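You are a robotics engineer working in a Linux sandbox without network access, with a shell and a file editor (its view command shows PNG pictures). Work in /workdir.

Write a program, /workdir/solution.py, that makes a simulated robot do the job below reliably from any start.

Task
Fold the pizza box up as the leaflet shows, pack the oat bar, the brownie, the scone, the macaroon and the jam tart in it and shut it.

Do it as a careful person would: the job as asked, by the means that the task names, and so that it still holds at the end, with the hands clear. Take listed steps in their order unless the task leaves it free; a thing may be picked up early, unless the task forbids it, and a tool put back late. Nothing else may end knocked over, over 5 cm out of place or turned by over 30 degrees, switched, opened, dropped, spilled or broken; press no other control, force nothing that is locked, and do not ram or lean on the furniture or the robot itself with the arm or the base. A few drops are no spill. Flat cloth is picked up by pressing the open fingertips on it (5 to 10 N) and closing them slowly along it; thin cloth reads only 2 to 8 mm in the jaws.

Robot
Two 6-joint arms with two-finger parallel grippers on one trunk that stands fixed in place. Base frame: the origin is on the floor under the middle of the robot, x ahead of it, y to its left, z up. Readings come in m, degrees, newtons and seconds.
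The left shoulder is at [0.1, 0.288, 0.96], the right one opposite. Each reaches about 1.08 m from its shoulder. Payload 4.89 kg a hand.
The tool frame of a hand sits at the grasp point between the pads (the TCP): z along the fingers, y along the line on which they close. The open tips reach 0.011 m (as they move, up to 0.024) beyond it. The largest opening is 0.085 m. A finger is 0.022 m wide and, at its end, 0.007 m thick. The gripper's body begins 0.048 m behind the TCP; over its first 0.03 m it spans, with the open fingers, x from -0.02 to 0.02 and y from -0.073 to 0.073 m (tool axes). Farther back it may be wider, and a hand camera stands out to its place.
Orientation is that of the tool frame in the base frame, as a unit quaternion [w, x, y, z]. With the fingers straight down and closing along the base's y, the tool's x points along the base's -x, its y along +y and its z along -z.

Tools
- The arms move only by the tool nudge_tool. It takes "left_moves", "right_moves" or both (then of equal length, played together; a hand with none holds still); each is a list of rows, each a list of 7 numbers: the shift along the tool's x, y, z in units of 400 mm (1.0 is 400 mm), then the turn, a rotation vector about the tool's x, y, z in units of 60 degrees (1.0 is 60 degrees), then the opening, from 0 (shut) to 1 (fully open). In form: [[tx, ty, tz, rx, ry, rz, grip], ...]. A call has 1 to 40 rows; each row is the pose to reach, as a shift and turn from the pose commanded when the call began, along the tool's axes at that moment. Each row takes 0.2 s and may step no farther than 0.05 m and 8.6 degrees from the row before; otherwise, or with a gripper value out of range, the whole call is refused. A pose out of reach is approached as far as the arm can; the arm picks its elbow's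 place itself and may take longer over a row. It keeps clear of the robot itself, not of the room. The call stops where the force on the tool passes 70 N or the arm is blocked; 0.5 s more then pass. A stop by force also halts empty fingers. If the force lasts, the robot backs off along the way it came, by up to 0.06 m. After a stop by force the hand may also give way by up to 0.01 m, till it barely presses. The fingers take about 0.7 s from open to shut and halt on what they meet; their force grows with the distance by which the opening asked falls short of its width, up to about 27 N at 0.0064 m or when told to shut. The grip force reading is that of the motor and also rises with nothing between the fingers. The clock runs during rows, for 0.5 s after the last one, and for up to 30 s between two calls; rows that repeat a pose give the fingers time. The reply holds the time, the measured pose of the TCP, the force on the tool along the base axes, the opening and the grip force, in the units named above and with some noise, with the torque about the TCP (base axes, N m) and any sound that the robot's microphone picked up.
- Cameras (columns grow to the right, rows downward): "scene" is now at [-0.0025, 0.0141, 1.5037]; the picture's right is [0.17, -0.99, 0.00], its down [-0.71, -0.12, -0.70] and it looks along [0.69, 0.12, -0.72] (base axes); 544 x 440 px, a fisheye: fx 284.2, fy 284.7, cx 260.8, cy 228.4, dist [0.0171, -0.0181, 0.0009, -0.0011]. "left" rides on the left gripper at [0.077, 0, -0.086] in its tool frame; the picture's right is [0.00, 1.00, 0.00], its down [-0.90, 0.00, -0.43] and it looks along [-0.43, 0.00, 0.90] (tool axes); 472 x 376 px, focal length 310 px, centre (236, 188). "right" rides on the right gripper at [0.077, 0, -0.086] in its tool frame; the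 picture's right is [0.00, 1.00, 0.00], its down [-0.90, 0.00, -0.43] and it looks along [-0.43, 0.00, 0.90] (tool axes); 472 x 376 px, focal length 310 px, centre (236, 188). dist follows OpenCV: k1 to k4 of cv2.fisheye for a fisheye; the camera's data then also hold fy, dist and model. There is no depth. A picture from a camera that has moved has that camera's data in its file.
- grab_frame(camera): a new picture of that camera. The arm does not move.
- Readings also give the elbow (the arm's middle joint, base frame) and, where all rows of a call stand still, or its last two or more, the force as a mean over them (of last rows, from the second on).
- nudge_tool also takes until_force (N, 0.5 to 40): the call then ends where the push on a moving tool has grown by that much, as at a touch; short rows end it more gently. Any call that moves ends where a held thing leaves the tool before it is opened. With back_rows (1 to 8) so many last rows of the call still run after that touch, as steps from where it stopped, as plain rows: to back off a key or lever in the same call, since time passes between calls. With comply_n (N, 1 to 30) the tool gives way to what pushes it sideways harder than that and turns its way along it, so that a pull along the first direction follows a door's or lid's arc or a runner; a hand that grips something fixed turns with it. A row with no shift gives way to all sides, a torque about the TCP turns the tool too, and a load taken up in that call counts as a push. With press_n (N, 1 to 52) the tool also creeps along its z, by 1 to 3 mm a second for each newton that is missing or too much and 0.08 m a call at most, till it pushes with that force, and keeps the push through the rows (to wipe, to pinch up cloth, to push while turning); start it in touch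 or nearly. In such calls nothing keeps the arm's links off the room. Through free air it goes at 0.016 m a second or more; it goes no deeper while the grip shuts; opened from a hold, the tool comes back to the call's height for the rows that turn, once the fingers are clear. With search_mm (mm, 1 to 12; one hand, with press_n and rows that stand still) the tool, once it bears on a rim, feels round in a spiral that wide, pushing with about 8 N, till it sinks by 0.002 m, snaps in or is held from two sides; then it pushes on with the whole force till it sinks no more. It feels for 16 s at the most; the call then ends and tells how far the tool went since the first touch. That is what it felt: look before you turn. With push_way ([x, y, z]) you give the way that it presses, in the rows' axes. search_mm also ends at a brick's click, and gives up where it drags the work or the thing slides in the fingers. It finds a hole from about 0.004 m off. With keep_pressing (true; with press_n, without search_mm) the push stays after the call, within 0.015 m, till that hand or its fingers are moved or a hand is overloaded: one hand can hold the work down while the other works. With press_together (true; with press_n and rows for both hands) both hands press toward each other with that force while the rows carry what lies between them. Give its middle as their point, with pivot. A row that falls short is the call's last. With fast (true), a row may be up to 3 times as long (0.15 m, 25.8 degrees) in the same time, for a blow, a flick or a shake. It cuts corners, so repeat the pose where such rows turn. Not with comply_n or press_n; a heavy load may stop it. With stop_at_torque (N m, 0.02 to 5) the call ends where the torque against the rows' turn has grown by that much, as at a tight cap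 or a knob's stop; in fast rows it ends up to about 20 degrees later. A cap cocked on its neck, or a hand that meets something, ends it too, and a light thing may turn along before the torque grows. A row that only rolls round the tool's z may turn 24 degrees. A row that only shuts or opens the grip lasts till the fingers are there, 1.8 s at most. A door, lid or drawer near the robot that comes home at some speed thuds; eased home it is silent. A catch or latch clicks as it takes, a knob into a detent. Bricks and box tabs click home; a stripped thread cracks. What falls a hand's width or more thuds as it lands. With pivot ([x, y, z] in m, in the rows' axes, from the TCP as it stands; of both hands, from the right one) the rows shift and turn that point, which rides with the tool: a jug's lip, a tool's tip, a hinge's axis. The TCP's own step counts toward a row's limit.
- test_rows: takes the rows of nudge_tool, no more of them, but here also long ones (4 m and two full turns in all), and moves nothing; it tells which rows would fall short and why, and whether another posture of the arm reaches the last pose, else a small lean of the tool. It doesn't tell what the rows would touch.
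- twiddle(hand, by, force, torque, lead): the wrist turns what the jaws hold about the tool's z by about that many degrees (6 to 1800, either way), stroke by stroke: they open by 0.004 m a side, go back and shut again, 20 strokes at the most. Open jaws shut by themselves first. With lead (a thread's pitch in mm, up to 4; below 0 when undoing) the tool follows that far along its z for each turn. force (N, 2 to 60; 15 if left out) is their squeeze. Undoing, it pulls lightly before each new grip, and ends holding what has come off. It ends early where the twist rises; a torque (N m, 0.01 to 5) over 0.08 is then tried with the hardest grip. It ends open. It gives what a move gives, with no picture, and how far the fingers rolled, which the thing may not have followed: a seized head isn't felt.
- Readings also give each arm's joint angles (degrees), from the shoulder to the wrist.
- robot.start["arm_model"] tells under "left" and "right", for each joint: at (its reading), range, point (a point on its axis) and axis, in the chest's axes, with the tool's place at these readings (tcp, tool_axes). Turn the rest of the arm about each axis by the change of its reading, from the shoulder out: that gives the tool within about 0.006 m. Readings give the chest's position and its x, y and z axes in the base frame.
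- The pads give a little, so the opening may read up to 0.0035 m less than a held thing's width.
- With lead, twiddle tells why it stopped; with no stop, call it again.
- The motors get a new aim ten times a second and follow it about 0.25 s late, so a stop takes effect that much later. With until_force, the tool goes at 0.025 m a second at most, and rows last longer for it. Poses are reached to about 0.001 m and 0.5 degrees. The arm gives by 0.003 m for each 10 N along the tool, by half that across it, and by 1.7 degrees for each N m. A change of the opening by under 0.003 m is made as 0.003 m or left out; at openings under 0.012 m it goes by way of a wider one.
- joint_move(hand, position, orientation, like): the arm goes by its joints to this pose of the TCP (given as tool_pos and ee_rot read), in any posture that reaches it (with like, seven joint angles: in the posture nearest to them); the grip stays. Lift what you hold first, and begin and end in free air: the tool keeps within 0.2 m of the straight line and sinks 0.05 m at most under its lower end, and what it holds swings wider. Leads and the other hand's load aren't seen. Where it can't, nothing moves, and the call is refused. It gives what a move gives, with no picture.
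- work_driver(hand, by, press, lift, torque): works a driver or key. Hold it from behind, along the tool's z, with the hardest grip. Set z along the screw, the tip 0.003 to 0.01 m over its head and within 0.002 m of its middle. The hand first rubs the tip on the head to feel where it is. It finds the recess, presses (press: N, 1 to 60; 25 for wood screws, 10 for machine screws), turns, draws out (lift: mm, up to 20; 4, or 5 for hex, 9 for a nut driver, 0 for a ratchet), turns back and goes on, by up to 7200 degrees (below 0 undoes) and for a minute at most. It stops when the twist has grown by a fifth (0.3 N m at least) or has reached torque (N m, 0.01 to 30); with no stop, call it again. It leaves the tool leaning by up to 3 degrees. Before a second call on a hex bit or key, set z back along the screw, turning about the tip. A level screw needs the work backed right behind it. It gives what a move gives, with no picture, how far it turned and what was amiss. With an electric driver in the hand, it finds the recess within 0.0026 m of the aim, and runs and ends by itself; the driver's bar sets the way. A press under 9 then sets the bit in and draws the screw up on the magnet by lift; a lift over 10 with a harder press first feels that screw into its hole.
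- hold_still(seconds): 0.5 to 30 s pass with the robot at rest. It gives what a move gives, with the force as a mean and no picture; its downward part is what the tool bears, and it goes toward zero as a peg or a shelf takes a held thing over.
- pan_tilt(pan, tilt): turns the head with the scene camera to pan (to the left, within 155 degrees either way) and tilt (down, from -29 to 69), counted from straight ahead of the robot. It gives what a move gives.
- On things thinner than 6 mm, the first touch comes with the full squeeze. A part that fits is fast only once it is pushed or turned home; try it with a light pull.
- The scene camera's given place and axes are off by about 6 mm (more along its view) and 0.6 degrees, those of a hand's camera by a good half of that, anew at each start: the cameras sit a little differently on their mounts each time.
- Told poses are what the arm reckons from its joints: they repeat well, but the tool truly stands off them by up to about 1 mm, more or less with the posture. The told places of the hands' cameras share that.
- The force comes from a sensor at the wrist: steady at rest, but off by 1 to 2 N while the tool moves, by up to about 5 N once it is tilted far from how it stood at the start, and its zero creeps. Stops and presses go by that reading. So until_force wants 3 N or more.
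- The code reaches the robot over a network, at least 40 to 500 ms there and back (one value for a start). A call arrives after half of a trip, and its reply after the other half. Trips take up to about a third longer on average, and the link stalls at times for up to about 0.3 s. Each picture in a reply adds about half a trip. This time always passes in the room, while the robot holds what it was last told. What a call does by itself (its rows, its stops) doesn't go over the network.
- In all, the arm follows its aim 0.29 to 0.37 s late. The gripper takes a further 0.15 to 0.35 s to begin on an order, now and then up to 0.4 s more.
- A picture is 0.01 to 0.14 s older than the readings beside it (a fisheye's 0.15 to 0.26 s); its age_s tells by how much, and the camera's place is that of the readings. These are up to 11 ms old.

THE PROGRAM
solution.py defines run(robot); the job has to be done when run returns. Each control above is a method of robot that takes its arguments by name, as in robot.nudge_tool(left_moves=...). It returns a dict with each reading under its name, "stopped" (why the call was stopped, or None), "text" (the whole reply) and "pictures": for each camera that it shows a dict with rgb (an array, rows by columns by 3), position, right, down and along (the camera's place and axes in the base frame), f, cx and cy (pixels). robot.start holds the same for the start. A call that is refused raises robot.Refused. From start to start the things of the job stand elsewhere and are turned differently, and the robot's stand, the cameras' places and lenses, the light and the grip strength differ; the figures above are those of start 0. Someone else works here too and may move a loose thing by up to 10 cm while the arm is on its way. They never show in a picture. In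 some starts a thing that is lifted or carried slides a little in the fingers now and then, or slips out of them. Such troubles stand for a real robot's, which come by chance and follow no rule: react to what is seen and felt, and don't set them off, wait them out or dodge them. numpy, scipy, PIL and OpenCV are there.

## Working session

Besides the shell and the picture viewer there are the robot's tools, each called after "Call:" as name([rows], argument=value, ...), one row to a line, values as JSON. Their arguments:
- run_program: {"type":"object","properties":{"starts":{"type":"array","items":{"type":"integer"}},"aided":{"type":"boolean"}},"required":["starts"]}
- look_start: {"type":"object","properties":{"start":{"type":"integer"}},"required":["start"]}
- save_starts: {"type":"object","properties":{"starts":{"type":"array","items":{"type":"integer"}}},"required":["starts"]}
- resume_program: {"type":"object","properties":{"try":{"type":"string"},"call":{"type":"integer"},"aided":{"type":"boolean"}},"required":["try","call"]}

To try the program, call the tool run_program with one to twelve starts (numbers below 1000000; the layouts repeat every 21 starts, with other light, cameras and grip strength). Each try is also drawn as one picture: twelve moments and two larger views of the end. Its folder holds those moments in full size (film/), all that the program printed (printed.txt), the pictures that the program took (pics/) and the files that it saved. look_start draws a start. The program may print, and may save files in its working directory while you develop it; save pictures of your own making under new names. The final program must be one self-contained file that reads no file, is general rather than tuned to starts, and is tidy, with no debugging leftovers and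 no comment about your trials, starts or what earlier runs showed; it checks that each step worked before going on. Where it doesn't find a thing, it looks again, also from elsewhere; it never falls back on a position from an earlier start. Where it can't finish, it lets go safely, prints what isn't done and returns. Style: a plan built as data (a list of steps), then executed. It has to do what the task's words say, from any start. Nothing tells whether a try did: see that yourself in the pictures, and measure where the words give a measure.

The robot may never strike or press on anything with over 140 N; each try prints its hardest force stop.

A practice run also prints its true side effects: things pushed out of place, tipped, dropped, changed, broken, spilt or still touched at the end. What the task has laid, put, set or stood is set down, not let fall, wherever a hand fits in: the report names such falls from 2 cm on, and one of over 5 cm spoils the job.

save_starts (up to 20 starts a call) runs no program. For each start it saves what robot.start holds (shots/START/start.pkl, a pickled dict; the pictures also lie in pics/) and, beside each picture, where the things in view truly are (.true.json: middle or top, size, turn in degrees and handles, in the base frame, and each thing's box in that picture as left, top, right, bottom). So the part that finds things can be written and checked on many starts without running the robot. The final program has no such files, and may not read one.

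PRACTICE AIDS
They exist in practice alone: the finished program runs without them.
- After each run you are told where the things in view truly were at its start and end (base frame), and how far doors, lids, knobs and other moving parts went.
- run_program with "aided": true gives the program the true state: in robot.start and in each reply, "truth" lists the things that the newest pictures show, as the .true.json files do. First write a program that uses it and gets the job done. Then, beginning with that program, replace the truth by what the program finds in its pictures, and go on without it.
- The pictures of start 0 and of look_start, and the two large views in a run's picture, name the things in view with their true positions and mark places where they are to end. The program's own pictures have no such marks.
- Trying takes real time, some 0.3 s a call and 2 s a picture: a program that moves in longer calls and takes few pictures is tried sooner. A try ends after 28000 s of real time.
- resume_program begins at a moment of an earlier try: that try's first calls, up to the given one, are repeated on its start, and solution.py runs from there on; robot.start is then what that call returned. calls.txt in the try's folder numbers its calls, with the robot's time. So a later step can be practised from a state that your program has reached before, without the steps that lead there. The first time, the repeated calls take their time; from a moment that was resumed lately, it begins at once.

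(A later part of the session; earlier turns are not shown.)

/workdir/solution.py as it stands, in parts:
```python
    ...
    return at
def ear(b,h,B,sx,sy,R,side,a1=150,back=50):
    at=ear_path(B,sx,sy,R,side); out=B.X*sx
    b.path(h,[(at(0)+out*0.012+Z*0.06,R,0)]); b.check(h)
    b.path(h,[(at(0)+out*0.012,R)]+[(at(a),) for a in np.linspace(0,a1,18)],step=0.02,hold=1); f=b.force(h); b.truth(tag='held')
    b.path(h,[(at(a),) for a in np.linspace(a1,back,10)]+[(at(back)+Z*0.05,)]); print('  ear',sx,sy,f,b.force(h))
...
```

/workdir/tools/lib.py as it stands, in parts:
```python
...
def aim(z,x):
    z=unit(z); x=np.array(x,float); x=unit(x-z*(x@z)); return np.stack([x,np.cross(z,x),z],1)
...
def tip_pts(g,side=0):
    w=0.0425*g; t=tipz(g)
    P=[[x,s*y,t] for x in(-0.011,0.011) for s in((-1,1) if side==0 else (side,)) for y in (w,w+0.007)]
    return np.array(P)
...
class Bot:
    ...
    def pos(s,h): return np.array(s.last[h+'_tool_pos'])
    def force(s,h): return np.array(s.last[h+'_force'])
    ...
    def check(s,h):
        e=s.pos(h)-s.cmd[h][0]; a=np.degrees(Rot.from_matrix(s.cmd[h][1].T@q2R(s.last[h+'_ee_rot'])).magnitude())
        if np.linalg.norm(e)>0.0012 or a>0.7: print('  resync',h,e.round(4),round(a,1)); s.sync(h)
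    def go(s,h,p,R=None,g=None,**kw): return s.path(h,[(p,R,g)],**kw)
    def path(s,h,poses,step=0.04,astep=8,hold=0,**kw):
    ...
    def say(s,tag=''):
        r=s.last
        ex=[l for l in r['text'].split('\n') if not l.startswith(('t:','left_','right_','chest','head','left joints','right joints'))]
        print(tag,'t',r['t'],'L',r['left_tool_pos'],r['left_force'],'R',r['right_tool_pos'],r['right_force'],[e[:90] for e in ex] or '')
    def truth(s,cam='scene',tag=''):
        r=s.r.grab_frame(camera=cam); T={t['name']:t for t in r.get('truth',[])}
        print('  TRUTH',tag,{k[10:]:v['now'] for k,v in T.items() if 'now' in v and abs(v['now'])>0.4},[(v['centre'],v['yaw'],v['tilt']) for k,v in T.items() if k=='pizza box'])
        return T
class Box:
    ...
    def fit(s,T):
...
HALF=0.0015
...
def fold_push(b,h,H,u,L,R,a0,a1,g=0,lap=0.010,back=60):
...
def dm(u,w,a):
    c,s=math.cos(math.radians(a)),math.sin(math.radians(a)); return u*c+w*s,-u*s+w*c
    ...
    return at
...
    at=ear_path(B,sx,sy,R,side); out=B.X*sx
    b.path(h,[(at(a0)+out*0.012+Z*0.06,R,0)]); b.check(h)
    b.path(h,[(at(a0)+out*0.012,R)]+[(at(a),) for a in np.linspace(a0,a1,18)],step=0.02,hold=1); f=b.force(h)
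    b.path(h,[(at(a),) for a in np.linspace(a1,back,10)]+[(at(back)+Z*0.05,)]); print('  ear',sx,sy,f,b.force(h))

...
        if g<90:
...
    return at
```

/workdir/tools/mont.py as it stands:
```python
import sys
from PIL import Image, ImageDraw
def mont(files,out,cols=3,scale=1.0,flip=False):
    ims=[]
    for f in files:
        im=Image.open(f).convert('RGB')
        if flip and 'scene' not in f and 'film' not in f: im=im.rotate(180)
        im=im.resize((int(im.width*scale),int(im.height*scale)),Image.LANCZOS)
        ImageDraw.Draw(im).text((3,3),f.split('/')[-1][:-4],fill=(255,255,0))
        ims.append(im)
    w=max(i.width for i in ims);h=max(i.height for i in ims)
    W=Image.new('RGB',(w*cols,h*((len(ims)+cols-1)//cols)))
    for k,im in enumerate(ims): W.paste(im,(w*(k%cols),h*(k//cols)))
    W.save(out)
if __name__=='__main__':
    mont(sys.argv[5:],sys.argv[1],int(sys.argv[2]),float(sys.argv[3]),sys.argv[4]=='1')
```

Call:
resume_program(try="021_start10", call=119, aided=true)

```text
start 10: the program ran to its end; ended at 295 s after 32 calls; force stops 0; side effects: bake box is still touched; picture: runs/022_start10/film.png
truly, at the start (base frame, m): pizza box middle [0.763, 0.003, 0.741], turned -180.0 degrees; oat bar middle [0.866, 0.435, 0.76], turned -18.0 degrees; pizza box inside top [0.763, 0.001, 0.743], turned -180.0 degrees; brownie middle [0.769, 0.458, 0.762], turned -98.0 degrees; scone middle [0.883, 0.345, 0.763], turned -84.0 degrees; macaroon middle [0.797, 0.363, 0.763], turned 166.0 degrees; jam tart middle [0.712, 0.386, 0.76], turned 166.0 degrees; pizza box right back ear middle [0.648, -0.119, 0.741], turned to 0.0 degrees (shut 90.0, open 0.0); pizza box right side middle [0.647, 0.002, 0.741], turned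 to 0.0 degrees (shut 90.0, open 0.0); pizza box right lid wing middle [0.658, -0.24, 0.741], turned to 0.0 degrees (shut 90.0, open 0.0); pizza box back wall middle [0.764, -0.119, 0.741], turned to -0.0 degrees (shut 90.0, open 0.0); pizza box right front ear middle [0.646, 0.124, 0.741], turned to -0.0 degrees (shut 90.0, open 0.0); pizza box lid middle [0.765, -0.236, 0.741], turned to 0.0 degrees (shut 90.0, open 0.0); pizza box front wall middle [0.763, 0.124, 0.741], turned to -0.0 degrees (shut 90.0, open 0.0); serving board middle [0.807, 0.406, 0.745], turned -104.0 degrees
truly, at the end (base frame, m): pizza box middle [0.7, 0.0, 0.741], turned -177.0 degrees; pizza box inside top [0.7, -0.002, 0.743], turned -177.0 degrees; scone middle [0.883, 0.345, 0.763], turned -84.0 degrees; pizza box left front ear middle [0.772, 0.097, 0.777], turned to 89.3 degrees (shut 90.0, open 0.0); pizza box right side middle [0.608, -0.004, 0.767], turned to 88.5 degrees (shut 90.0, open 0.0); pizza box left side middle [0.802, 0.005, 0.764], turned to 63.9 degrees (shut 90.0, open 0.0); pizza box back wall middle [0.705, -0.121, 0.742], turned to 0.3 degrees (shut 90.0, open 0.0); pizza box front wall middle [0.695, 0.122, 0.742], turned to -0.0 degrees (shut 90.0, open 0.0); pizza box inner wall middle [0.692, 0.177, 0.75], turned to 18.5 degrees (shut 90.0, open 0.0); pizza box wall top middle [0.693, 0.15, 0.742], turned to 1.9 degrees (shut 90.0, open 0.0); pizza box right back ear middle [0.598, -0.122, 0.766], turned to -31.6 degrees (shut 90.0, open 0.0); pizza box left back ear middle [0.808, -0.116, 0.764], turned to -0.2 degrees (shut 90.0, open 0.0); pizza box right front ear middle [0.587, 0.113, 0.766], turned to -31.6 degrees (shut 90.0, open 0.0); pizza box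 lid middle [0.71, -0.238, 0.742], turned to -0.3 degrees (shut 90.0, open 0.0); leaflet middle [0.983, -0.011, 0.888], turned -92.0 degrees; pizza box right lid wing middle [0.604, -0.246, 0.742], turned to 0.2 degrees (shut 90.0, open 0.0)
truly, parts that move: pizza box right back ear turns from 90 (shut) to 0 (open) degrees: 0 at the start, -63.2 to 0.9 on the way, -31.6 at the end; pizza box right side turns from 90 (shut) to 0 (open) degrees: 0 at the start, 0 to 156.8 on the way, 88.5 at the end; pizza box right lid wing turns from 90 (shut) to 0 (open) degrees: 0 at the start, 0 to 0.2 on the way, 0.2 at the end; pizza box back wall turns from 90 (shut) to 0 (open) degrees: -0 at the start, -0 to 0.3 on the way, 0.3 at the end; pizza box right front ear turns from 90 (shut) to 0 (open) degrees: -0 at the start, -63.2 to 1.3 on the way, -31.6 at the end; pizza box lid turns from 90 (shut) to 0 (open) degrees: 0 at the start, -0.3 to 0 on the way, -0.3 at the end; pizza box front wall turns from 90 (shut) to 0 (open) degrees: -0 at the start, -0 to 0.7 on the way, -0 at the end; pizza box left back ear turns from 90 (shut) to 0 (open) degrees: -0.1 at the start, -0.2 to 0.6 on the way, -0.2 at the end
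  pushed [-6.3  1.5  5.8] [-0.0016  0.      0.0026]
  TRUTH held {'right side': 140.1, 'right front ear': -11.0, 'left side': 75.4, 'right back ear': -11.0, 'inner wall': 18.5} [([0.699, -0.001, 0.741], -178.0, 0)]
[ 0.5  0.6 -0.1]
  TRUTH rel {'right side': 79.6, 'right front ear': -0.8, 'left side': 75.4, 'right back ear': -0.8, 'inner wall': 18.5} [([0.699, -0.001, 0.741], -178.0, 0)]
  pushed [-9.3  0.8 11.5] [-0.0022  0.0003  0.005 ]
  TRUTH held {'right side': 146.8, 'right front ear': -27.9, 'left side': 75.4, 'right back ear': -27.8, 'inner wall': 18.5} [([0.699, 0.0, 0.741], -178.0, 0)]
[ 0.5  0.3 -0.6]
  TRUTH rel {'right side': 83.6, 'right front ear': -10.6, 'left side': 75.4, 'right back ear': -10.5, 'inner wall': 18.5} [([0.699, 0.0, 0.741], -178.0, 0)]
  pushed [-7.2  2.4 11.7] [-0.0015  0.0005  0.0057]
  TRUTH held {'right front ear': -63.2, 'right side': 156.8, 'left side': 75.4, 'right back ear': -63.2, 'inner wall': 18.5} [([0.7, 0.0, 0.741], -178.0, 0)]
[ 0.2  0.3 -0.4]
  TRUTH rel {'right side': 88.5, 'right front ear': -31.6, 'left side': 75.4, 'right back ear': -31.6, 'inner wall': 18.5} [([0.7, 0.0, 0.741], -178.0, 0)]
  TRUTH held {'left front ear': 131.8, 'right side': 88.5, 'left side': 75.2, 'wall top': 1.9, 'inner wall': 18.5, 'right back ear': -31.6, 'right front ear': -31.6} [([0.7, 0.0, 0.741], -177.0, 0)]
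  ear 1 1 [ 0.   1.  -0.2] [-0.2  0.2 -0.3]
  TRUTH rel {'left front ear': 69.5, 'right side': 88.5, 'left side': 70.1, 'inner wall': 18.5, 'right back ear': -31.6, 'wall top': 1.9, 'right front ear': -31.6} [([0.7, 0.0, 0.741], -177.0, 0)]
  TRUTH held {'left front ear': 151.4, 'left side': 67.3, 'right side': 88.5, 'wall top': 1.9, 'right back ear': -31.6, 'inner wall': 18.5, 'right front ear': -31.6} [([0.7, 0.0, 0.741], -177.0, 0)]
  ear 1 1 [-0.5  0.4  0.2] [ 0.2  0.3 -0.9]
  TRUTH rel {'left front ear': 79.9, 'right side': 88.5, 'left side': 66.7, 'inner wall': 18.5, 'wall top': 1.9, 'right back ear': -31.6, 'right front ear': -31.6} [([0.7, 0.0, 0.741], -177.0, 0)]
  TRUTH held {'left front ear': 166.2, 'left side': 63.9, 'right side': 88.5, 'wall top': 1.9, 'right back ear': -31.6, 'inner wall': 18.5, 'right front ear': -31.6} [([0.7, 0.0, 0.741], -177.0, 0)]
  ear 1 1 [-0.6  0.2  0.1] [ 0.   0.6 -0.8]
  TRUTH rel {'left front ear': 89.3, 'right side': 88.5, 'left side': 63.9, 'inner wall': 18.5, 'right back ear': -31.6, 'wall top': 1.9, 'right front ear': -31.6} [([0.7, 0.0, 0.741], -177.0, 0)]
```

```bash
cd /workdir; tail -1 runs/022_start10/calls.txt; python - <<'E'
s=open('tools/lib.py').read()
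s=s.replace("def ear(b,h,B,sx,sy,R,side,a1=150,back=50):","def ear(b,h,B,sx,sy,R,side,a1=150,back=50,a0=0):")
s=s.replace("""b.path(h,[(at(0)+out*0.012+Z*0.06,R,0)])""","""b.path(h,[(at(a0)+out*0.012+Z*0.06,R,0)])""").replace("[(at(0)+out*0.012,R)]+[(at(a),) for a in np.linspace(0,a1,18)]","[(at(a0)+out*0.012,R)]+[(at(a),) for a in np.linspace(a0,a1,18)]").replace("f=b.force(h); b.truth(tag='held')","f=b.force(h)")
s+='''
def wall_path(B,R,x=0.0,lap=0.010):
    u=B.Y; H=B(x,0.0965,HALF); P=tip_pts(0)@R.T; t=R@[0,0,0.024]; P=P-t
    def at(al,be):
        d1,_=dm(u,Z,al); d2,_=dm(u,Z,al+be/2); d3,m=dm(u,Z,al+be); K=H+0.05*d1+0.006*d2; g=al+be
        if g<90:
            E=K+0.048*d3-HALF*m; E[2]=max(E[2]-lap,0.7415); return E+u*np.max(P@-u)-t
        E=K+(0.048-lap)*d3-HALF*m; k=np.clip((g-160)/40,0,1)
        p=E+u*((1-k)*np.max(P@-u)-k*np.max(P@u))
        return p-m*(np.max(P@m)+(p-E)@m)-t
    return at
'''
open('tools/lib.py','w').write(s)
E
cat > tools/e1.py <<'E'
def run(robot):
    b=Bot(robot); B=Box([0.6995,0.0],2.6); b.grip['right']=0.5; b.grip['left']=0
    R=aim(-Z,-B.X); h='left'
    b.go(h,b.pos(h)+Z*0.04)
    ear(b,h,B,-1,1,R,88,150,a0=-35); b.truth(tag='rel')
    b.path(h,[(B(0.135,0.04,0.12),R)]); b.check(h)
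    at=fold_push(b,h,B(0.0915,0.04),B.X,0.049,R,55,92); b.truth(tag='held')
    b.path(h,[(at(a),) for a in range(90,59,-8)]+[(at(60)+Z*0.08,)]); b.truth(tag='rel')
    R=aim(-Z,B.Y); at=wall_path(B,R)
    b.path(h,[(B(0,0.225,0.12),R)]); b.check(h)
    b.path(h,[(at(0,20)+B.Y*0.01,R),(at(0,20),)],step=0.02)
    for seg in ([(3,22),(7,24),(12,26),(20,28),(30,30)],[(40,30),(50,30),(60,30),(70,30)],[(80,30),(90,30),(92,40)],[(92,50),(92,60),(92,70),(92,80)],[(92,90),(92,100),(92,110)],[(92,120),(92,130),(92,140)]):
        b.path(h,[(at(*s),) for s in seg],step=0.005,hold=1); print(seg[-1],b.force(h)); b.truth('right')
    b.path(h,[(at(92,k),) for k in (130,120,110,100,90,80,70)]+[(at(80,60)+Z*0.03,)],step=0.01); b.truth('right'); b.truth('left')
E
cat tools/lib.py tools/kin.py tools/e1.py > solution.py
```

```text
151 295.1 s grab_frame
```

Call:
resume_program(try="022_start10", call=151, aided=true)

```text
start 10: the program ran to its end; ended at 346 s after 28 calls; force stops 0; side effects: bake box is still touched; bake box right side is still touched; picture: runs/023_start10/film.png
truly, at the start (base frame, m): pizza box middle [0.763, 0.003, 0.741], turned -180.0 degrees; oat bar middle [0.866, 0.435, 0.76], turned -18.0 degrees; pizza box inside top [0.763, 0.001, 0.743], turned -180.0 degrees; brownie middle [0.769, 0.458, 0.762], turned -98.0 degrees; scone middle [0.883, 0.345, 0.763], turned -84.0 degrees; macaroon middle [0.797, 0.363, 0.763], turned 166.0 degrees; jam tart middle [0.712, 0.386, 0.76], turned 166.0 degrees; pizza box right back ear middle [0.648, -0.119, 0.741], turned to 0.0 degrees (shut 90.0, open 0.0); pizza box right side middle [0.647, 0.002, 0.741], turned to 0.0 degrees (shut 90.0, open 0.0); pizza box right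 lid wing middle [0.658, -0.24, 0.741], turned to 0.0 degrees (shut 90.0, open 0.0); pizza box back wall middle [0.764, -0.119, 0.741], turned to -0.0 degrees (shut 90.0, open 0.0); pizza box right front ear middle [0.646, 0.124, 0.741], turned to -0.0 degrees (shut 90.0, open 0.0); pizza box lid middle [0.765, -0.236, 0.741], turned to 0.0 degrees (shut 90.0, open 0.0); pizza box front wall middle [0.763, 0.124, 0.741], turned to -0.0 degrees (shut 90.0, open 0.0); serving board middle [0.807, 0.406, 0.745], turned -104.0 degrees
truly, at the end (base frame, m): pizza box middle [0.718, -0.039, 0.741], turned 179.0 degrees; pizza box inside top [0.718, -0.041, 0.743], turned 179.0 degrees; scone middle [0.883, 0.345, 0.763], turned -84.0 degrees; macaroon middle [0.797, 0.363, 0.763], turned 166.0 degrees; pizza box right side middle [0.622, -0.037, 0.766], turned to 80.8 degrees (shut 90.0, open 0.0); pizza box front wall middle [0.72, 0.083, 0.742], turned to 0.0 degrees (shut 90.0, open 0.0); pizza box right front ear middle [0.646, 0.075, 0.77], turned to 48.5 degrees (shut 90.0, open 0.0); pizza box left side middle [0.82, -0.041, 0.764], turned to 64.2 degrees (shut 90.0, open 0.0); pizza box left front ear middle [0.797, 0.06, 0.776], turned to 76.0 degrees (shut 90.0, open 0.0); pizza box wall top middle [0.721, 0.111, 0.742], turned to 3.7 degrees (shut 90.0, open 0.0); pizza box inner wall middle [0.722, 0.137, 0.751], turned to 18.5 degrees (shut 90.0, open 0.0); pizza box back wall middle [0.715, -0.161, 0.741], turned to 0.1 degrees (shut 90.0, open 0.0); pizza box right back ear middle [0.605, -0.154, 0.764], turned to -31.3 degrees (shut 90.0, open 0.0); pizza box lid middle [0.713, -0.277, 0.742], turned to -0.1 degrees (shut 90.0, open 0.0); pizza box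 right lid wing middle [0.606, -0.278, 0.742], turned to 0.2 degrees (shut 90.0, open 0.0); leaflet middle [0.983, -0.011, 0.888], turned -92.0 degrees
truly, parts that move: pizza box right back ear turns from 90 (shut) to 0 (open) degrees: 0 at the start, -63.2 to 0 on the way, -31.3 at the end; pizza box right side turns from 90 (shut) to 0 (open) degrees: 0 at the start, 0 to 156.8 on the way, 80.8 at the end; pizza box right lid wing turns from 90 (shut) to 0 (open) degrees: 0 at the start, 0 to 0.2 on the way, 0.2 at the end; pizza box back wall turns from 90 (shut) to 0 (open) degrees: -0 at the start, -0 to 0.3 on the way, 0.1 at the end; pizza box right front ear turns from 90 (shut) to 0 (open) degrees: -0 at the start, -63.2 to 96.6 on the way, 48.5 at the end; pizza box lid turns from 90 (shut) to 0 (open) degrees: 0 at the start, -0.3 to 0 on the way, -0.1 at the end; pizza box front wall turns from 90 (shut) to 0 (open) degrees: -0 at the start, -0 to 0.6 on the way, 0 at the end; pizza box inner wall turns from 90 (shut) to 0 (open) degrees: 18.5 at the start, 18.5 to 18.5 on the way, 18.5 at the end
 4.3  0. ] [ 0.6 -0.1 -0.5]
  TRUTH rel {'right side': 80.9, 'right front ear': 48.5, 'left front ear': 88.9, 'left side': 63.9, 'wall top': 3.7, 'inner wall': 18.5, 'right back ear': -31.5} [([0.718, -0.039, 0.741], 179.0, 0)]
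  resync left [ 0.0003  0.0008 -0.0013] 0.4
  pushed [ 2.6  3.6 18.6] [0.0037 0.0012 0.0099]
  TRUTH held {'left front ear': 76.0, 'right side': 80.8, 'left side': 86.4, 'right front ear': 48.5, 'wall top': 3.7, 'inner wall': 18.5, 'right back ear': -31.4} [([0.718, -0.039, 0.741], 179.0, 0)]
  TRUTH rel {'right side': 80.8, 'left front ear': 76.0, 'right front ear': 48.5, 'left side': 64.1, 'wall top': 3.7, 'inner wall': 18.5, 'right back ear': -31.4} [([0.718, -0.039, 0.741], 179.0, 0)]
  resync left [-0.001  -0.0007 -0.0006] 0.2
(30, 30) [ 0.1  0.4 -0.9]
  TRUTH  {'right side': 80.8, 'inner wall': 18.5, 'right front ear': 48.5, 'wall top': 3.7, 'left side': 64.1, 'left front ear': 76.0, 'right back ear': -31.4} [([0.718, -0.039, 0.741], 179.0, 0)]
(70, 30) [-0.1  0.4 -0.7]
  TRUTH  {'right side': 80.8, 'right front ear': 48.5, 'inner wall': 18.5, 'wall top': 3.7, 'left side': 64.1, 'left front ear': 76.0, 'right back ear': -31.4} [([0.718, -0.039, 0.741], 179.0, 0)]
(92, 40) [-0.2  0.5 -0.6]
  TRUTH  {'right side': 80.8, 'right front ear': 48.5, 'wall top': 3.7, 'inner wall': 18.5, 'left front ear': 76.0, 'left side': 64.1, 'right back ear': -31.4} [([0.718, -0.039, 0.741], 179.0, 0)]
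(92, 80) [ 0.1  0.4 -0.1]
  TRUTH  {'right front ear': 48.5, 'right side': 80.8, 'wall top': 3.7, 'left front ear': 76.0, 'inner wall': 18.5, 'left side': 64.1, 'right back ear': -31.3} [([0.718, -0.039, 0.741], 179.0, 0)]
(92, 110) [ 0.3  0.  -0.4]
  TRUTH  {'right front ear': 48.5, 'right side': 80.8, 'wall top': 3.7, 'left front ear': 76.0, 'inner wall': 18.5, 'left side': 64.2, 'right back ear': -31.3} [([0.718, -0.039, 0.741], 179.0, 0)]
(92, 140) [-0.4 -4.1 10.4]
  TRUTH  {'right front ear': 48.5, 'wall top': 3.7, 'right side': 80.8, 'inner wall': 18.5, 'left front ear': 76.0, 'left side': 64.2, 'right back ear': -31.3} [([0.718, -0.039, 0.741], 179.0, 0)]
  TRUTH  {'right side': 80.8, 'right front ear': 48.5, 'left side': 64.2, 'left front ear': 76.0, 'wall top': 3.7, 'inner wall': 18.5, 'right back ear': -31.3} [([0.718, -0.039, 0.741], 179.0, 0)]
  TRUTH  {'right side': 80.8, 'right front ear': 48.5, 'left side': 64.2, 'left front ear': 76.0, 'wall top': 3.7, 'inner wall': 18.5, 'right back ear': -31.3} [([0.718, -0.039, 0.741], 179.0, 0)]
```

```bash
cd /workdir; head -5 runs/023_start10/printed.txt; sed -n 150,160p runs/023_start10/calls.txt | tr '\n' ';'; ls runs/023_start10/pics runs/023_start10/film | tr '\n' ' '; python tools/mont.py view/a.png 2 1.3 1 runs/022_start10/pics/$(ls runs/022_start10/pics | grep scene.png | tail -1) runs/023_start10/pics/$(ls runs/023_start10/pics | grep scene.png | sed -n 2p) runs/023_start10/pics/$(ls runs/023_start10/pics | grep right.png | tail -1) runs/023_start10/pics/$(ls runs/023_start10/pics | grep left.png | tail -1)
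```

```text
  resync left [-0.001   0.0005  0.0006] 0.4
  ear -1 1 [-0.2  4.3  0. ] [ 0.6 -0.1 -0.5]
  TRUTH rel {'right side': 80.9, 'right front ear': 48.5, 'left front ear': 88.9, 'left side': 63.9, 'wall top': 3.7, 'inner wall': 18.5, 'right back ear': -31.5} [([0.718, -0.039, 0.741], 179.0, 0)]
  resync left [ 0.0003  0.0008 -0.0013] 0.4
  pushed [ 2.6  3.6 18.6] [0.0037 0.0012 0.0099]
150 294.9 s nudge_tool;151 295.1 s grab_frame;152 296.1 s nudge_tool;153 298.1 s nudge_tool;154 303.5 s nudge_tool;155 307.5 s nudge_tool;156 307.6 s grab_frame;157 309.7 s nudge_tool;158 311.4 s nudge_tool;159 314.2 s nudge_tool;160 314.4 s grab_frame;runs/023_start10/film: 00_225s.png 01_240s.png 02_256s.png 03_271s.png 04_286s.png 05_295s.png 06_295s.png 07_308s.png 08_314s.png 09_317s.png 10_334s.png 11_346s.png  runs/023_start10/pics: 189_scene.json 189_scene.png 194_scene.json 194_scene.png 198_scene.json 198_scene.png 200_scene.json 200_scene.png 204_right.json 204_right.png 206_right.json 206_right.png 209_right.json 209_right.png 211_right.json 211_right.png 213_right.json 213_right.png 215_right.json 215_right.png 217_right.json 217_right.png 218_left.json 218_left.png 
```

View /workdir/view/a.png

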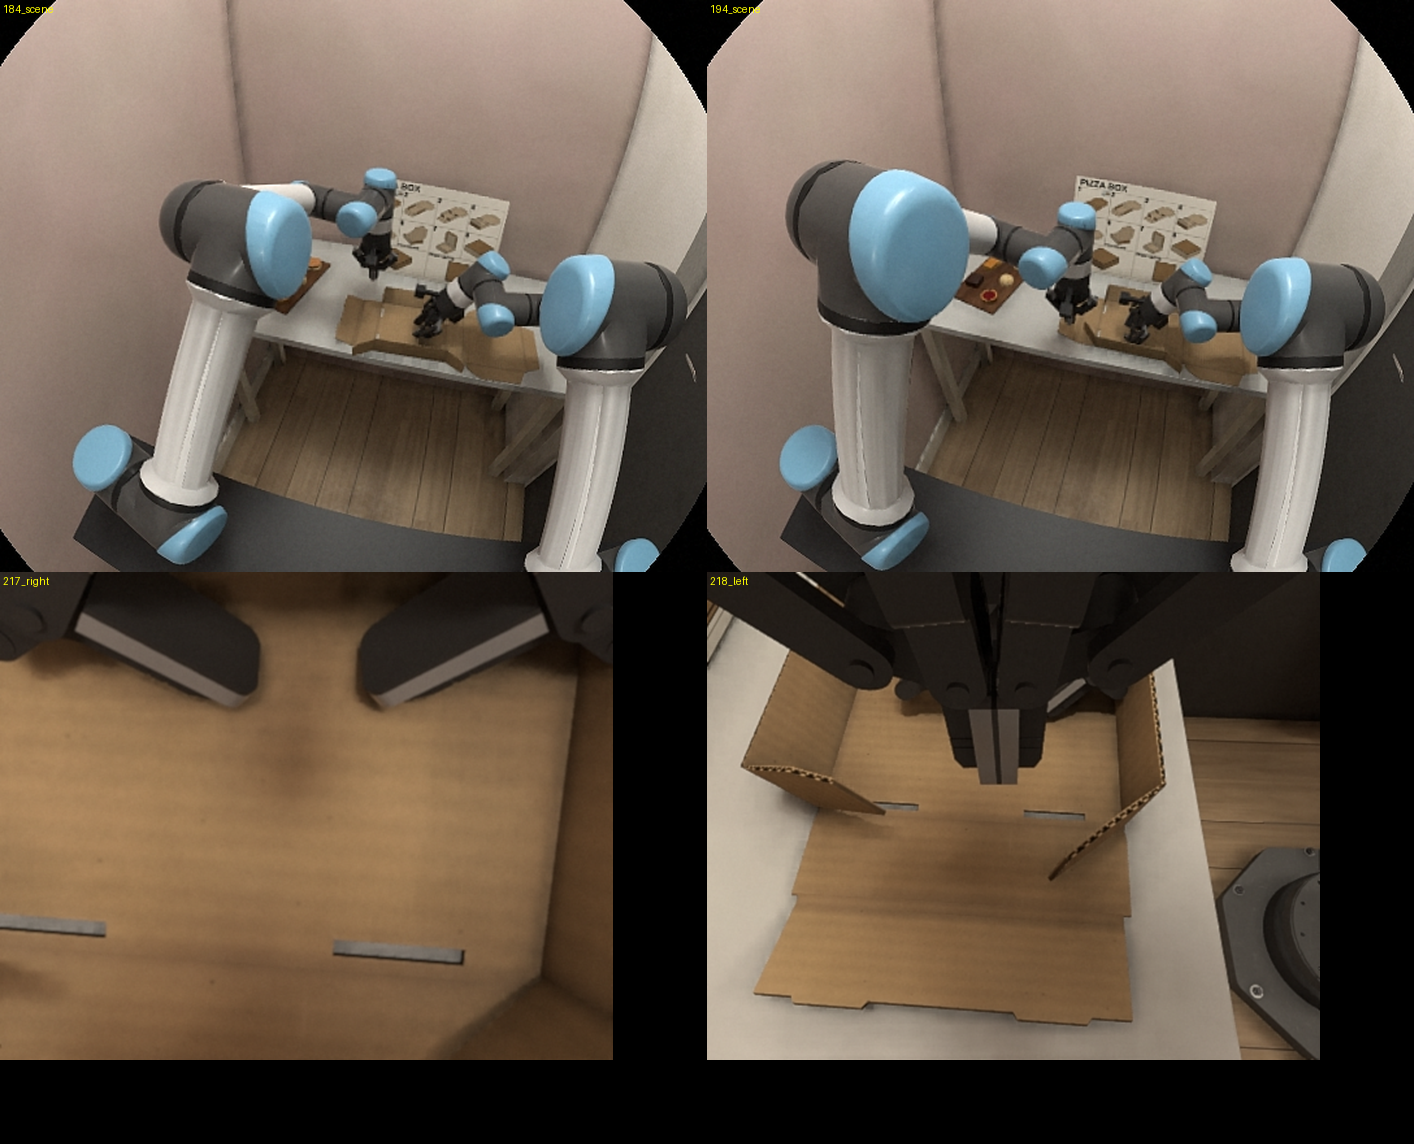

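```bash
cd /workdir; cat > tools/e1.py <<'E'
def run(robot):
    b=Bot(robot); B=Box([0.699,-0.001],2.3); b.grip['right']=0.5; b.grip['left']=0
    R=aim(-Z,-B.X); h='left'
    b.go(h,b.pos(h)+Z*0.08); b.say()
    for s in (-1,1):
        ear(b,h,B,s,1,R,75,140); b.say(); b.truth(tag='rel')
    R=aim(-Z,B.Y); at=wall_path(B,R)
    b.path(h,[(B(0,0.225,0.12),R)]); b.check(h)
    b.path(h,[(at(0,20)+B.Y*0.01,R),(at(0,20),)],step=0.02)
    for seg in ([(3,22),(7,24),(12,26),(20,28),(30,30)],[(40,30),(50,30),(60,30),(70,30)],[(80,30),(90,30),(92,40)],[(92,50),(92,60),(92,70),(92,80)],[(92,90),(92,100),(92,110)],[(92,120),(92,130),(92,140)]):
        b.path(h,[(at(*s),) for s in seg],step=0.005,hold=1); print(seg[-1],b.force(h),b.force('right')); b.truth('left')
    b.path(h,[(at(92,k),) for k in (130,120,110,100,90,80,70)]+[(at(80,60)+Z*0.03,)],step=0.01); b.truth('left')
E
cat tools/lib.py tools/kin.py tools/e1.py > solution.py
```

```text
(no output)
```

Call:
resume_program(try="021_start10", call=119, aided=true)

```text
start 10: the program ran to its end; ended at 279 s after 25 calls; force stops 0; side effects: bake box is still touched; picture: runs/024_start10/film.png
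truly, at the start (base frame, m): pizza box middle [0.763, 0.003, 0.741], turned -180.0 degrees; oat bar middle [0.866, 0.435, 0.76], turned -18.0 degrees; pizza box inside top [0.763, 0.001, 0.743], turned -180.0 degrees; brownie middle [0.769, 0.458, 0.762], turned -98.0 degrees; scone middle [0.883, 0.345, 0.763], turned -84.0 degrees; macaroon middle [0.797, 0.363, 0.763], turned 166.0 degrees; jam tart middle [0.712, 0.386, 0.76], turned 166.0 degrees; pizza box right back ear middle [0.648, -0.119, 0.741], turned to 0.0 degrees (shut 90.0, open 0.0); pizza box right side middle [0.647, 0.002, 0.741], turned to 0.0 degrees (shut 90.0, open 0.0); pizza box right lid wing middle [0.658, -0.24, 0.741], turned to 0.0 degrees (shut 90.0, open 0.0); pizza box back wall middle [0.764, -0.119, 0.741], turned to -0.0 degrees (shut 90.0, open 0.0); pizza box right front ear middle [0.646, 0.124, 0.741], turned to -0.0 degrees (shut 90.0, open 0.0); pizza box lid middle [0.765, -0.236, 0.741], turned to 0.0 degrees (shut 90.0, open 0.0); pizza box front wall middle [0.763, 0.124, 0.741], turned to -0.0 degrees (shut 90.0, open 0.0); serving board middle [0.807, 0.406, 0.745], turned -104.0 degrees
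truly, at the end (base frame, m): pizza box middle [0.7, 0.0, 0.741], turned -177.0 degrees; pizza box inside top [0.7, -0.002, 0.743], turned -177.0 degrees; scone middle [0.883, 0.345, 0.763], turned -84.0 degrees; macaroon middle [0.797, 0.363, 0.763], turned 166.0 degrees; pizza box inner wall middle [0.694, 0.127, 0.812], turned to 33.5 degrees (shut 90.0, open 0.0); pizza box right side middle [0.602, -0.005, 0.766], turned to 75.8 degrees (shut 90.0, open 0.0); pizza box left side middle [0.797, 0.004, 0.766], turned to 75.5 degrees (shut 90.0, open 0.0); pizza box back wall middle [0.705, -0.122, 0.742], turned to 0.3 degrees (shut 90.0, open 0.0); pizza box front wall middle [0.695, 0.111, 0.762], turned to 53.5 degrees (shut 90.0, open 0.0); pizza box right front ear middle [0.625, 0.096, 0.773], turned to 77.3 degrees (shut 90.0, open 0.0); pizza box left front ear middle [0.765, 0.102, 0.773], turned to 77.1 degrees (shut 90.0, open 0.0); pizza box right back ear middle [0.607, -0.126, 0.766], turned to -0.2 degrees (shut 90.0, open 0.0); pizza box lid middle [0.71, -0.238, 0.742], turned to -0.3 degrees (shut 90.0, open 0.0); pizza box right lid wing middle [0.604, -0.246, 0.742], turned to 0.2 degrees (shut 90.0, open 0.0); leaflet middle [0.983, -0.011, 0.888], turned -92.0 degrees; pizza box lid flap middle [0.715, -0.35, 0.742], turned to 0.0 degrees (shut 90.0, open 0.0)
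truly, parts that move: pizza box right back ear turns from 90 (shut) to 0 (open) degrees: 0 at the start, -0.2 to 0 on the way, -0.2 at the end; pizza box right side turns from 90 (shut) to 0 (open) degrees: 0 at the start, 0 to 77.1 on the way, 75.8 at the end; pizza box right lid wing turns from 90 (shut) to 0 (open) degrees: 0 at the start, 0 to 0.2 on the way, 0.2 at the end; pizza box back wall turns from 90 (shut) to 0 (open) degrees: -0 at the start, -0 to 0.3 on the way, 0.3 at the end; pizza box right front ear turns from 90 (shut) to 0 (open) degrees: -0 at the start, -0 to 134.9 on the way, 77.3 at the end; pizza box lid turns from 90 (shut) to 0 (open) degrees: 0 at the start, -0.3 to 0 on the way, -0.3 at the end; pizza box front wall turns from 90 (shut) to 0 (open) degrees: -0 at the start, -0 to 97.3 on the way, 53.5 at the end; pizza box inner wall turns from 90 (shut) to 0 (open) degrees: 18.5 at the start, 18.5 to 64.3 on the way, 33.5 at the end
 t 226.9 L [0.6891, 0.2015, 0.8942] [0.3, -0.2, -1.1] R [0.6992, -0.021, 0.7645] [-5.9, -8.8, 38.8] 
  ear -1 1 [0.7 1.3 0.2] [-0.1  0.  -0.8]
 t 239.6 L [0.6047, 0.1259, 0.8535] [-0.1, 0.0, -0.8] R [0.6995, -0.0204, 0.7644] [-5.1, -5.2, 39.3] 
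  TRUTH rel {'right front ear': 72.2, 'left side': 75.4, 'right side': 69.8, 'front wall': 0.6, 'inner wall': 18.5, 'wall top': 1.9} [([0.699, -0.001, 0.741], -178.0, 0)]
  ear 1 1 [-0.1  1.3  0.1] [ 0.2  0.4 -0.9]
 t 250.1 L [0.7813, 0.132, 0.8545] [0.2, 0.4, -0.9] R [0.6995, -0.0202, 0.7643] [-5.5, -3.9, 38.7] 
  TRUTH rel {'left front ear': 70.7, 'right side': 69.8, 'left side': 69.0, 'right front ear': 72.2, 'front wall': 0.6, 'inner wall': 18.5, 'wall top': 1.9} [([0.699, 0.0, 0.741], -178.0, 0)]
(30, 30) [ 0.   1.7 -1.5] [-5.3 -3.9 39.4]
  TRUTH  {'inner wall': 36.9, 'wall top': 12.7, 'front wall': 18.5, 'right side': 69.8, 'left side': 69.0, 'left front ear': 70.7, 'right front ear': 72.2} [([0.699, 0.0, 0.741], -177.0, 0)]
(70, 30) [1.  2.7 1.1] [-5.5 -3.7 39.3]
  TRUTH  {'inner wall': 37.8, 'wall top': 13.3, 'front wall': 60.4, 'right side': 69.7, 'left side': 68.9, 'right front ear': 77.0, 'left front ear': 76.6} [([0.699, 0.0, 0.741], -177.0, 0)]
(92, 40) [0.4 1.3 2.7] [-5.1 -3.3 39.2]
  TRUTH  {'inner wall': 36.6, 'wall top': 12.3, 'front wall': 88.2, 'right side': 69.7, 'left side': 68.9, 'right front ear': 93.4, 'left front ear': 93.9} [([0.699, 0.0, 0.741], -177.0, 0)]
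(92, 80) [-0.8  9.5 10.3] [-4.2 -3.3 38.9]
  TRUTH  {'inner wall': 48.1, 'wall top': 19.5, 'front wall': 97.1, 'right front ear': 114.1, 'left front ear': 114.1, 'right side': 73.0, 'left side': 73.0} [([0.699, 0.0, 0.741], -177.0, 0)]
(92, 110) [-4.  19.7 42.9] [-2.1 -5.5 38.5]
  TRUTH  {'inner wall': 56.2, 'wall top': 20.1, 'front wall': 97.2, 'left front ear': 117.9, 'right front ear': 117.9, 'right side': 75.0, 'left side': 75.0} [([0.7, 0.0, 0.741], -177.0, 0)]
(92, 140) [-4.4 -5.  66.1] [-3.2 -5.  39.6]
  TRUTH  {'inner wall': 64.3, 'wall top': 19.2, 'front wall': 96.0, 'left front ear': 118.9, 'right front ear': 119.0, 'right side': 77.1, 'left side': 77.1} [([0.7, 0.0, 0.741], -178.0, 0)]
  TRUTH  {'inner wall': 33.5, 'right side': 75.8, 'left side': 75.5, 'wall top': 8.6, 'front wall': 53.5, 'right front ear': 77.3, 'left front ear': 77.1} [([0.7, 0.0, 0.741], -177.0, 0)]
```

```bash
cd /workdir; cat >> tools/lib.py <<'E'
def side_set(b,h,B,s,y,R,a0,a1,z=0.04):
    """push the side from angle a0 to a1 (either way) with the finger tip at height z"""
    u=B.X*s; w=u if a1<a0 else -u; t=R@[0,0,0.024]; off=np.max((tip_pts(0)@R.T-t)@w)+HALF
    def at(a): return B(s*0.0915,y,z)+u*((z if (a1<a0)==(a<90) else 0.05)-HALF)/math.tan(math.radians(a))-w*off-t
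    b.path(h,[(at(a0)-w*0.008+Z*0.025,R),(at(a0)-w*0.008,)],step=0.025); b.path(h,[(at(a1),)],step=0.005,hold=1); f=b.force(h)
    b.path(h,[(at(a1)-w*0.008,),(at(a1)-w*0.008+Z*0.04,)],step=0.02); print('  set',f)
E
cat > tools/e1.py <<'E'
def run(robot):
    b=Bot(robot); B=Box([0.699,-0.001],2.3); b.grip['right']=0.5; b.grip['left']=0
    R=aim(-Z,-B.X); h='left'
    b.go(h,b.pos(h)+Z*0.08)
    for s in (-1,1):
        b.path(h,[(B(s*0.135,0.05,0.13),R)]); b.check(h)
        at=fold_push(b,h,B(s*0.0915,0.05),s*B.X,0.049,R,65,166)
        b.path(h,[(at(a),) for a in range(160,79,-8)]+[(at(78)+Z*0.03,)]); b.truth(tag='rel')
        side_set(b,h,B,s,0.05,R,90,75); b.truth(tag='opened')
        ear(b,h,B,s,1,R,75,140,a0=-38); b.truth(tag='ear')
        side_set(b,h,B,s,0.05,R,62,93); B.fit(b.truth(tag='erect')); b.say()
        b.go(h,b.pos(h)+Z*0.05)
    R=aim(-Z,B.Y); at=wall_path(B,R)
    b.path(h,[(B(0,0.225,0.12),R)]); b.check(h)
    b.path(h,[(at(0,20)+B.Y*0.01,R),(at(0,20),)],step=0.02)
    for seg in ([(3,22),(7,24),(12,26),(20,28),(30,30)]+[(40,30),(50,30),(60,30),(70,30)],[(80,30),(90,30),(90,40)],[(90,50),(90,60),(90,70),(90,80)],[(90,90),(90,100),(90,110)],[(90,120),(90,130),(90,140)]):
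        b.path(h,[(at(*s),) for s in seg],step=0.005,hold=1); print(seg[-1],b.force(h),b.force('right')); b.truth('left')
        if np.linalg.norm(b.force(h))>30: break
E
cat tools/lib.py tools/kin.py tools/e1.py > solution.py
```

```text
(no output)
```

Call:
resume_program(try="021_start10", call=119, aided=true)

```text
start 10: the program ran to its end; ended at 326 s after 49 calls; force stops 0; side effects: bake box is still touched; picture: runs/025_start10/film.png
truly, at the start (base frame, m): pizza box middle [0.763, 0.003, 0.741], turned -180.0 degrees; oat bar middle [0.866, 0.435, 0.76], turned -18.0 degrees; pizza box inside top [0.763, 0.001, 0.743], turned -180.0 degrees; brownie middle [0.769, 0.458, 0.762], turned -98.0 degrees; scone middle [0.883, 0.345, 0.763], turned -84.0 degrees; macaroon middle [0.797, 0.363, 0.763], turned 166.0 degrees; jam tart middle [0.712, 0.386, 0.76], turned 166.0 degrees; pizza box right back ear middle [0.648, -0.119, 0.741], turned to 0.0 degrees (shut 90.0, open 0.0); pizza box right side middle [0.647, 0.002, 0.741], turned to 0.0 degrees (shut 90.0, open 0.0); pizza box right lid wing middle [0.658, -0.24, 0.741], turned to 0.0 degrees (shut 90.0, open 0.0); pizza box back wall middle [0.764, -0.119, 0.741], turned to -0.0 degrees (shut 90.0, open 0.0); pizza box right front ear middle [0.646, 0.124, 0.741], turned to -0.0 degrees (shut 90.0, open 0.0); pizza box lid middle [0.765, -0.236, 0.741], turned to 0.0 degrees (shut 90.0, open 0.0); pizza box front wall middle [0.763, 0.124, 0.741], turned to -0.0 degrees (shut 90.0, open 0.0); serving board middle [0.807, 0.406, 0.745], turned -104.0 degrees
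truly, at the end (base frame, m): pizza box middle [0.699, -0.005, 0.741], turned -177.0 degrees; pizza box inside top [0.699, -0.006, 0.743], turned -177.0 degrees; pizza box front wall middle [0.693, 0.117, 0.742], turned to 0.5 degrees (shut 90.0, open 0.0); pizza box right side middle [0.604, -0.009, 0.766], turned to 81.1 degrees (shut 90.0, open 0.0); pizza box left side middle [0.793, 0.0, 0.766], turned to 83.2 degrees (shut 90.0, open 0.0); pizza box left front ear middle [0.777, 0.12, 0.768], turned to 20.6 degrees (shut 90.0, open 0.0); pizza box wall top middle [0.692, 0.145, 0.742], turned to 2.3 degrees (shut 90.0, open 0.0); pizza box back wall middle [0.704, -0.126, 0.741], turned to 0.1 degrees (shut 90.0, open 0.0); pizza box right front ear middle [0.606, 0.112, 0.768], turned to 16.5 degrees (shut 90.0, open 0.0); pizza box inner wall middle [0.691, 0.172, 0.751], turned to 18.6 degrees (shut 90.0, open 0.0); pizza box right back ear middle [0.595, -0.127, 0.764], turned to -31.0 degrees (shut 90.0, open 0.0); pizza box lid middle [0.71, -0.243, 0.742], turned to -0.1 degrees (shut 90.0, open 0.0); pizza box right lid wing middle [0.603, -0.251, 0.742], turned to 0.2 degrees (shut 90.0, open 0.0); leaflet middle [0.983, -0.011, 0.888], turned -92.0 degrees; pizza box lid flap middle [0.715, -0.354, 0.742], turned to 0.0 degrees (shut 90.0, open 0.0)
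truly, parts that move: pizza box right back ear turns from 90 (shut) to 0 (open) degrees: 0 at the start, -56.3 to 0 on the way, -31 at the end; pizza box right side turns from 90 (shut) to 0 (open) degrees: 0 at the start, 0 to 155.2 on the way, 81.1 at the end; pizza box right lid wing turns from 90 (shut) to 0 (open) degrees: 0 at the start, 0 to 0.2 on the way, 0.2 at the end; pizza box back wall turns from 90 (shut) to 0 (open) degrees: -0 at the start, -0 to 0.3 on the way, 0.1 at the end; pizza box right front ear turns from 90 (shut) to 0 (open) degrees: -0 at the start, -56.3 to 41.8 on the way, 16.5 at the end; pizza box lid turns from 90 (shut) to 0 (open) degrees: 0 at the start, -0.3 to 0 on the way, -0.1 at the end; pizza box front wall turns from 90 (shut) to 0 (open) degrees: -0 at the start, -0 to 0.6 on the way, 0.5 at the end; pizza box inner wall turns from 90 (shut) to 0 (open) degrees: 18.5 at the start, 18.5 to 18.7 on the way, 18.6 at the end
, 0.0, 0.741], -178.0, 0)]
  box [ 6.994e-01 -2.000e-04  7.400e-01] 2.6
 t 262.0 L [0.5864, 0.0449, 0.8441] [0.3, 0.4, -0.9] R [0.6998, -0.0202, 0.7644] [-4.0, -5.2, 39.1] 
  pushed [ 6.2  2.  16.3] [ 0.0032 -0.0002  0.0103]
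  TRUTH rel {'left side': 83.1, 'right side': 84.9, 'left front ear': -18.8, 'right back ear': -31.0, 'right front ear': 15.9, 'wall top': 1.9, 'inner wall': 18.5} [([0.699, 0.0, 0.741], -177.0, 0)]
  set [-1.9 -0.4  0. ]
  TRUTH opened {'left side': 76.1, 'right side': 84.9, 'left front ear': -18.7, 'right back ear': -31.0, 'right front ear': 15.9, 'wall top': 1.9, 'inner wall': 18.5} [([0.699, 0.0, 0.741], -177.0, 0)]
  resync left [-0.0007 -0.0014  0.0002] 0.3
  ear 1 1 [ 0.1  0.5 -0.5] [ 0.4  0.3 -0.8]
  TRUTH ear {'left front ear': 20.4, 'right side': 84.9, 'left side': 75.9, 'inner wall': 18.5, 'wall top': 1.9, 'right back ear': -31.0, 'right front ear': 15.9} [([0.7, 0.0, 0.741], -177.0, 0)]
  set [ 2.   0.6 -0.3]
  TRUTH erect {'left side': 83.3, 'right side': 84.9, 'left front ear': 20.5, 'right back ear': -31.0, 'right front ear': 15.9, 'wall top': 1.9, 'inner wall': 18.5} [([0.7, 0.0, 0.741], -177.0, 0)]
  box [6.996e-01 3.000e-04 7.400e-01] 2.6
 t 299.6 L [0.8073, 0.0555, 0.8443] [-0.2, 0.2, -0.6] R [0.6996, -0.0196, 0.7642] [-4.3, -2.8, 37.9] 
(70, 30) [-0.2  0.5 -0.6] [-3.8 -2.5 38.3]
  TRUTH  {'right side': 80.9, 'left side': 83.2, 'wall top': 2.3, 'inner wall': 18.7, 'left front ear': 20.6, 'right front ear': 16.5, 'right back ear': -31.0} [([0.7, 0.001, 0.741], -177.0, 0)]
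(90, 40) [ 0.2  0.3 -0.3] [-3.7 -2.4 38.2]
  TRUTH  {'right side': 80.9, 'left side': 83.2, 'left front ear': 20.6, 'right front ear': 16.5, 'wall top': 2.3, 'inner wall': 18.7, 'right back ear': -31.0} [([0.7, 0.001, 0.741], -177.0, 0)]
(90, 80) [ 0.1  0.2 -0.3] [-3.4 -2.6 37.8]
  TRUTH  {'right side': 80.9, 'left side': 83.2, 'left front ear': 20.6, 'right front ear': 16.5, 'wall top': 2.3, 'inner wall': 18.7, 'right back ear': -31.0} [([0.7, 0.001, 0.741], -177.0, 0)]
(90, 110) [-0.1  0.4 -0.1] [-0.8  7.6 27. ]
  TRUTH  {'front wall': 0.5, 'right side': 81.1, 'left side': 83.2, 'left front ear': 20.6, 'right front ear': 16.5, 'inner wall': 18.7, 'right back ear': -31.0} [([0.699, -0.005, 0.741], -177.0, 0)]
(90, 140) [-0.7 -4.3 10.5] [-0.8 10.1 17.4]
  TRUTH  {'front wall': 0.5, 'right side': 81.1, 'left side': 83.2, 'left front ear': 20.6, 'right front ear': 16.5, 'inner wall': 18.6, 'right back ear': -31.0} [([0.699, -0.005, 0.741], -177.0, 0)]
```

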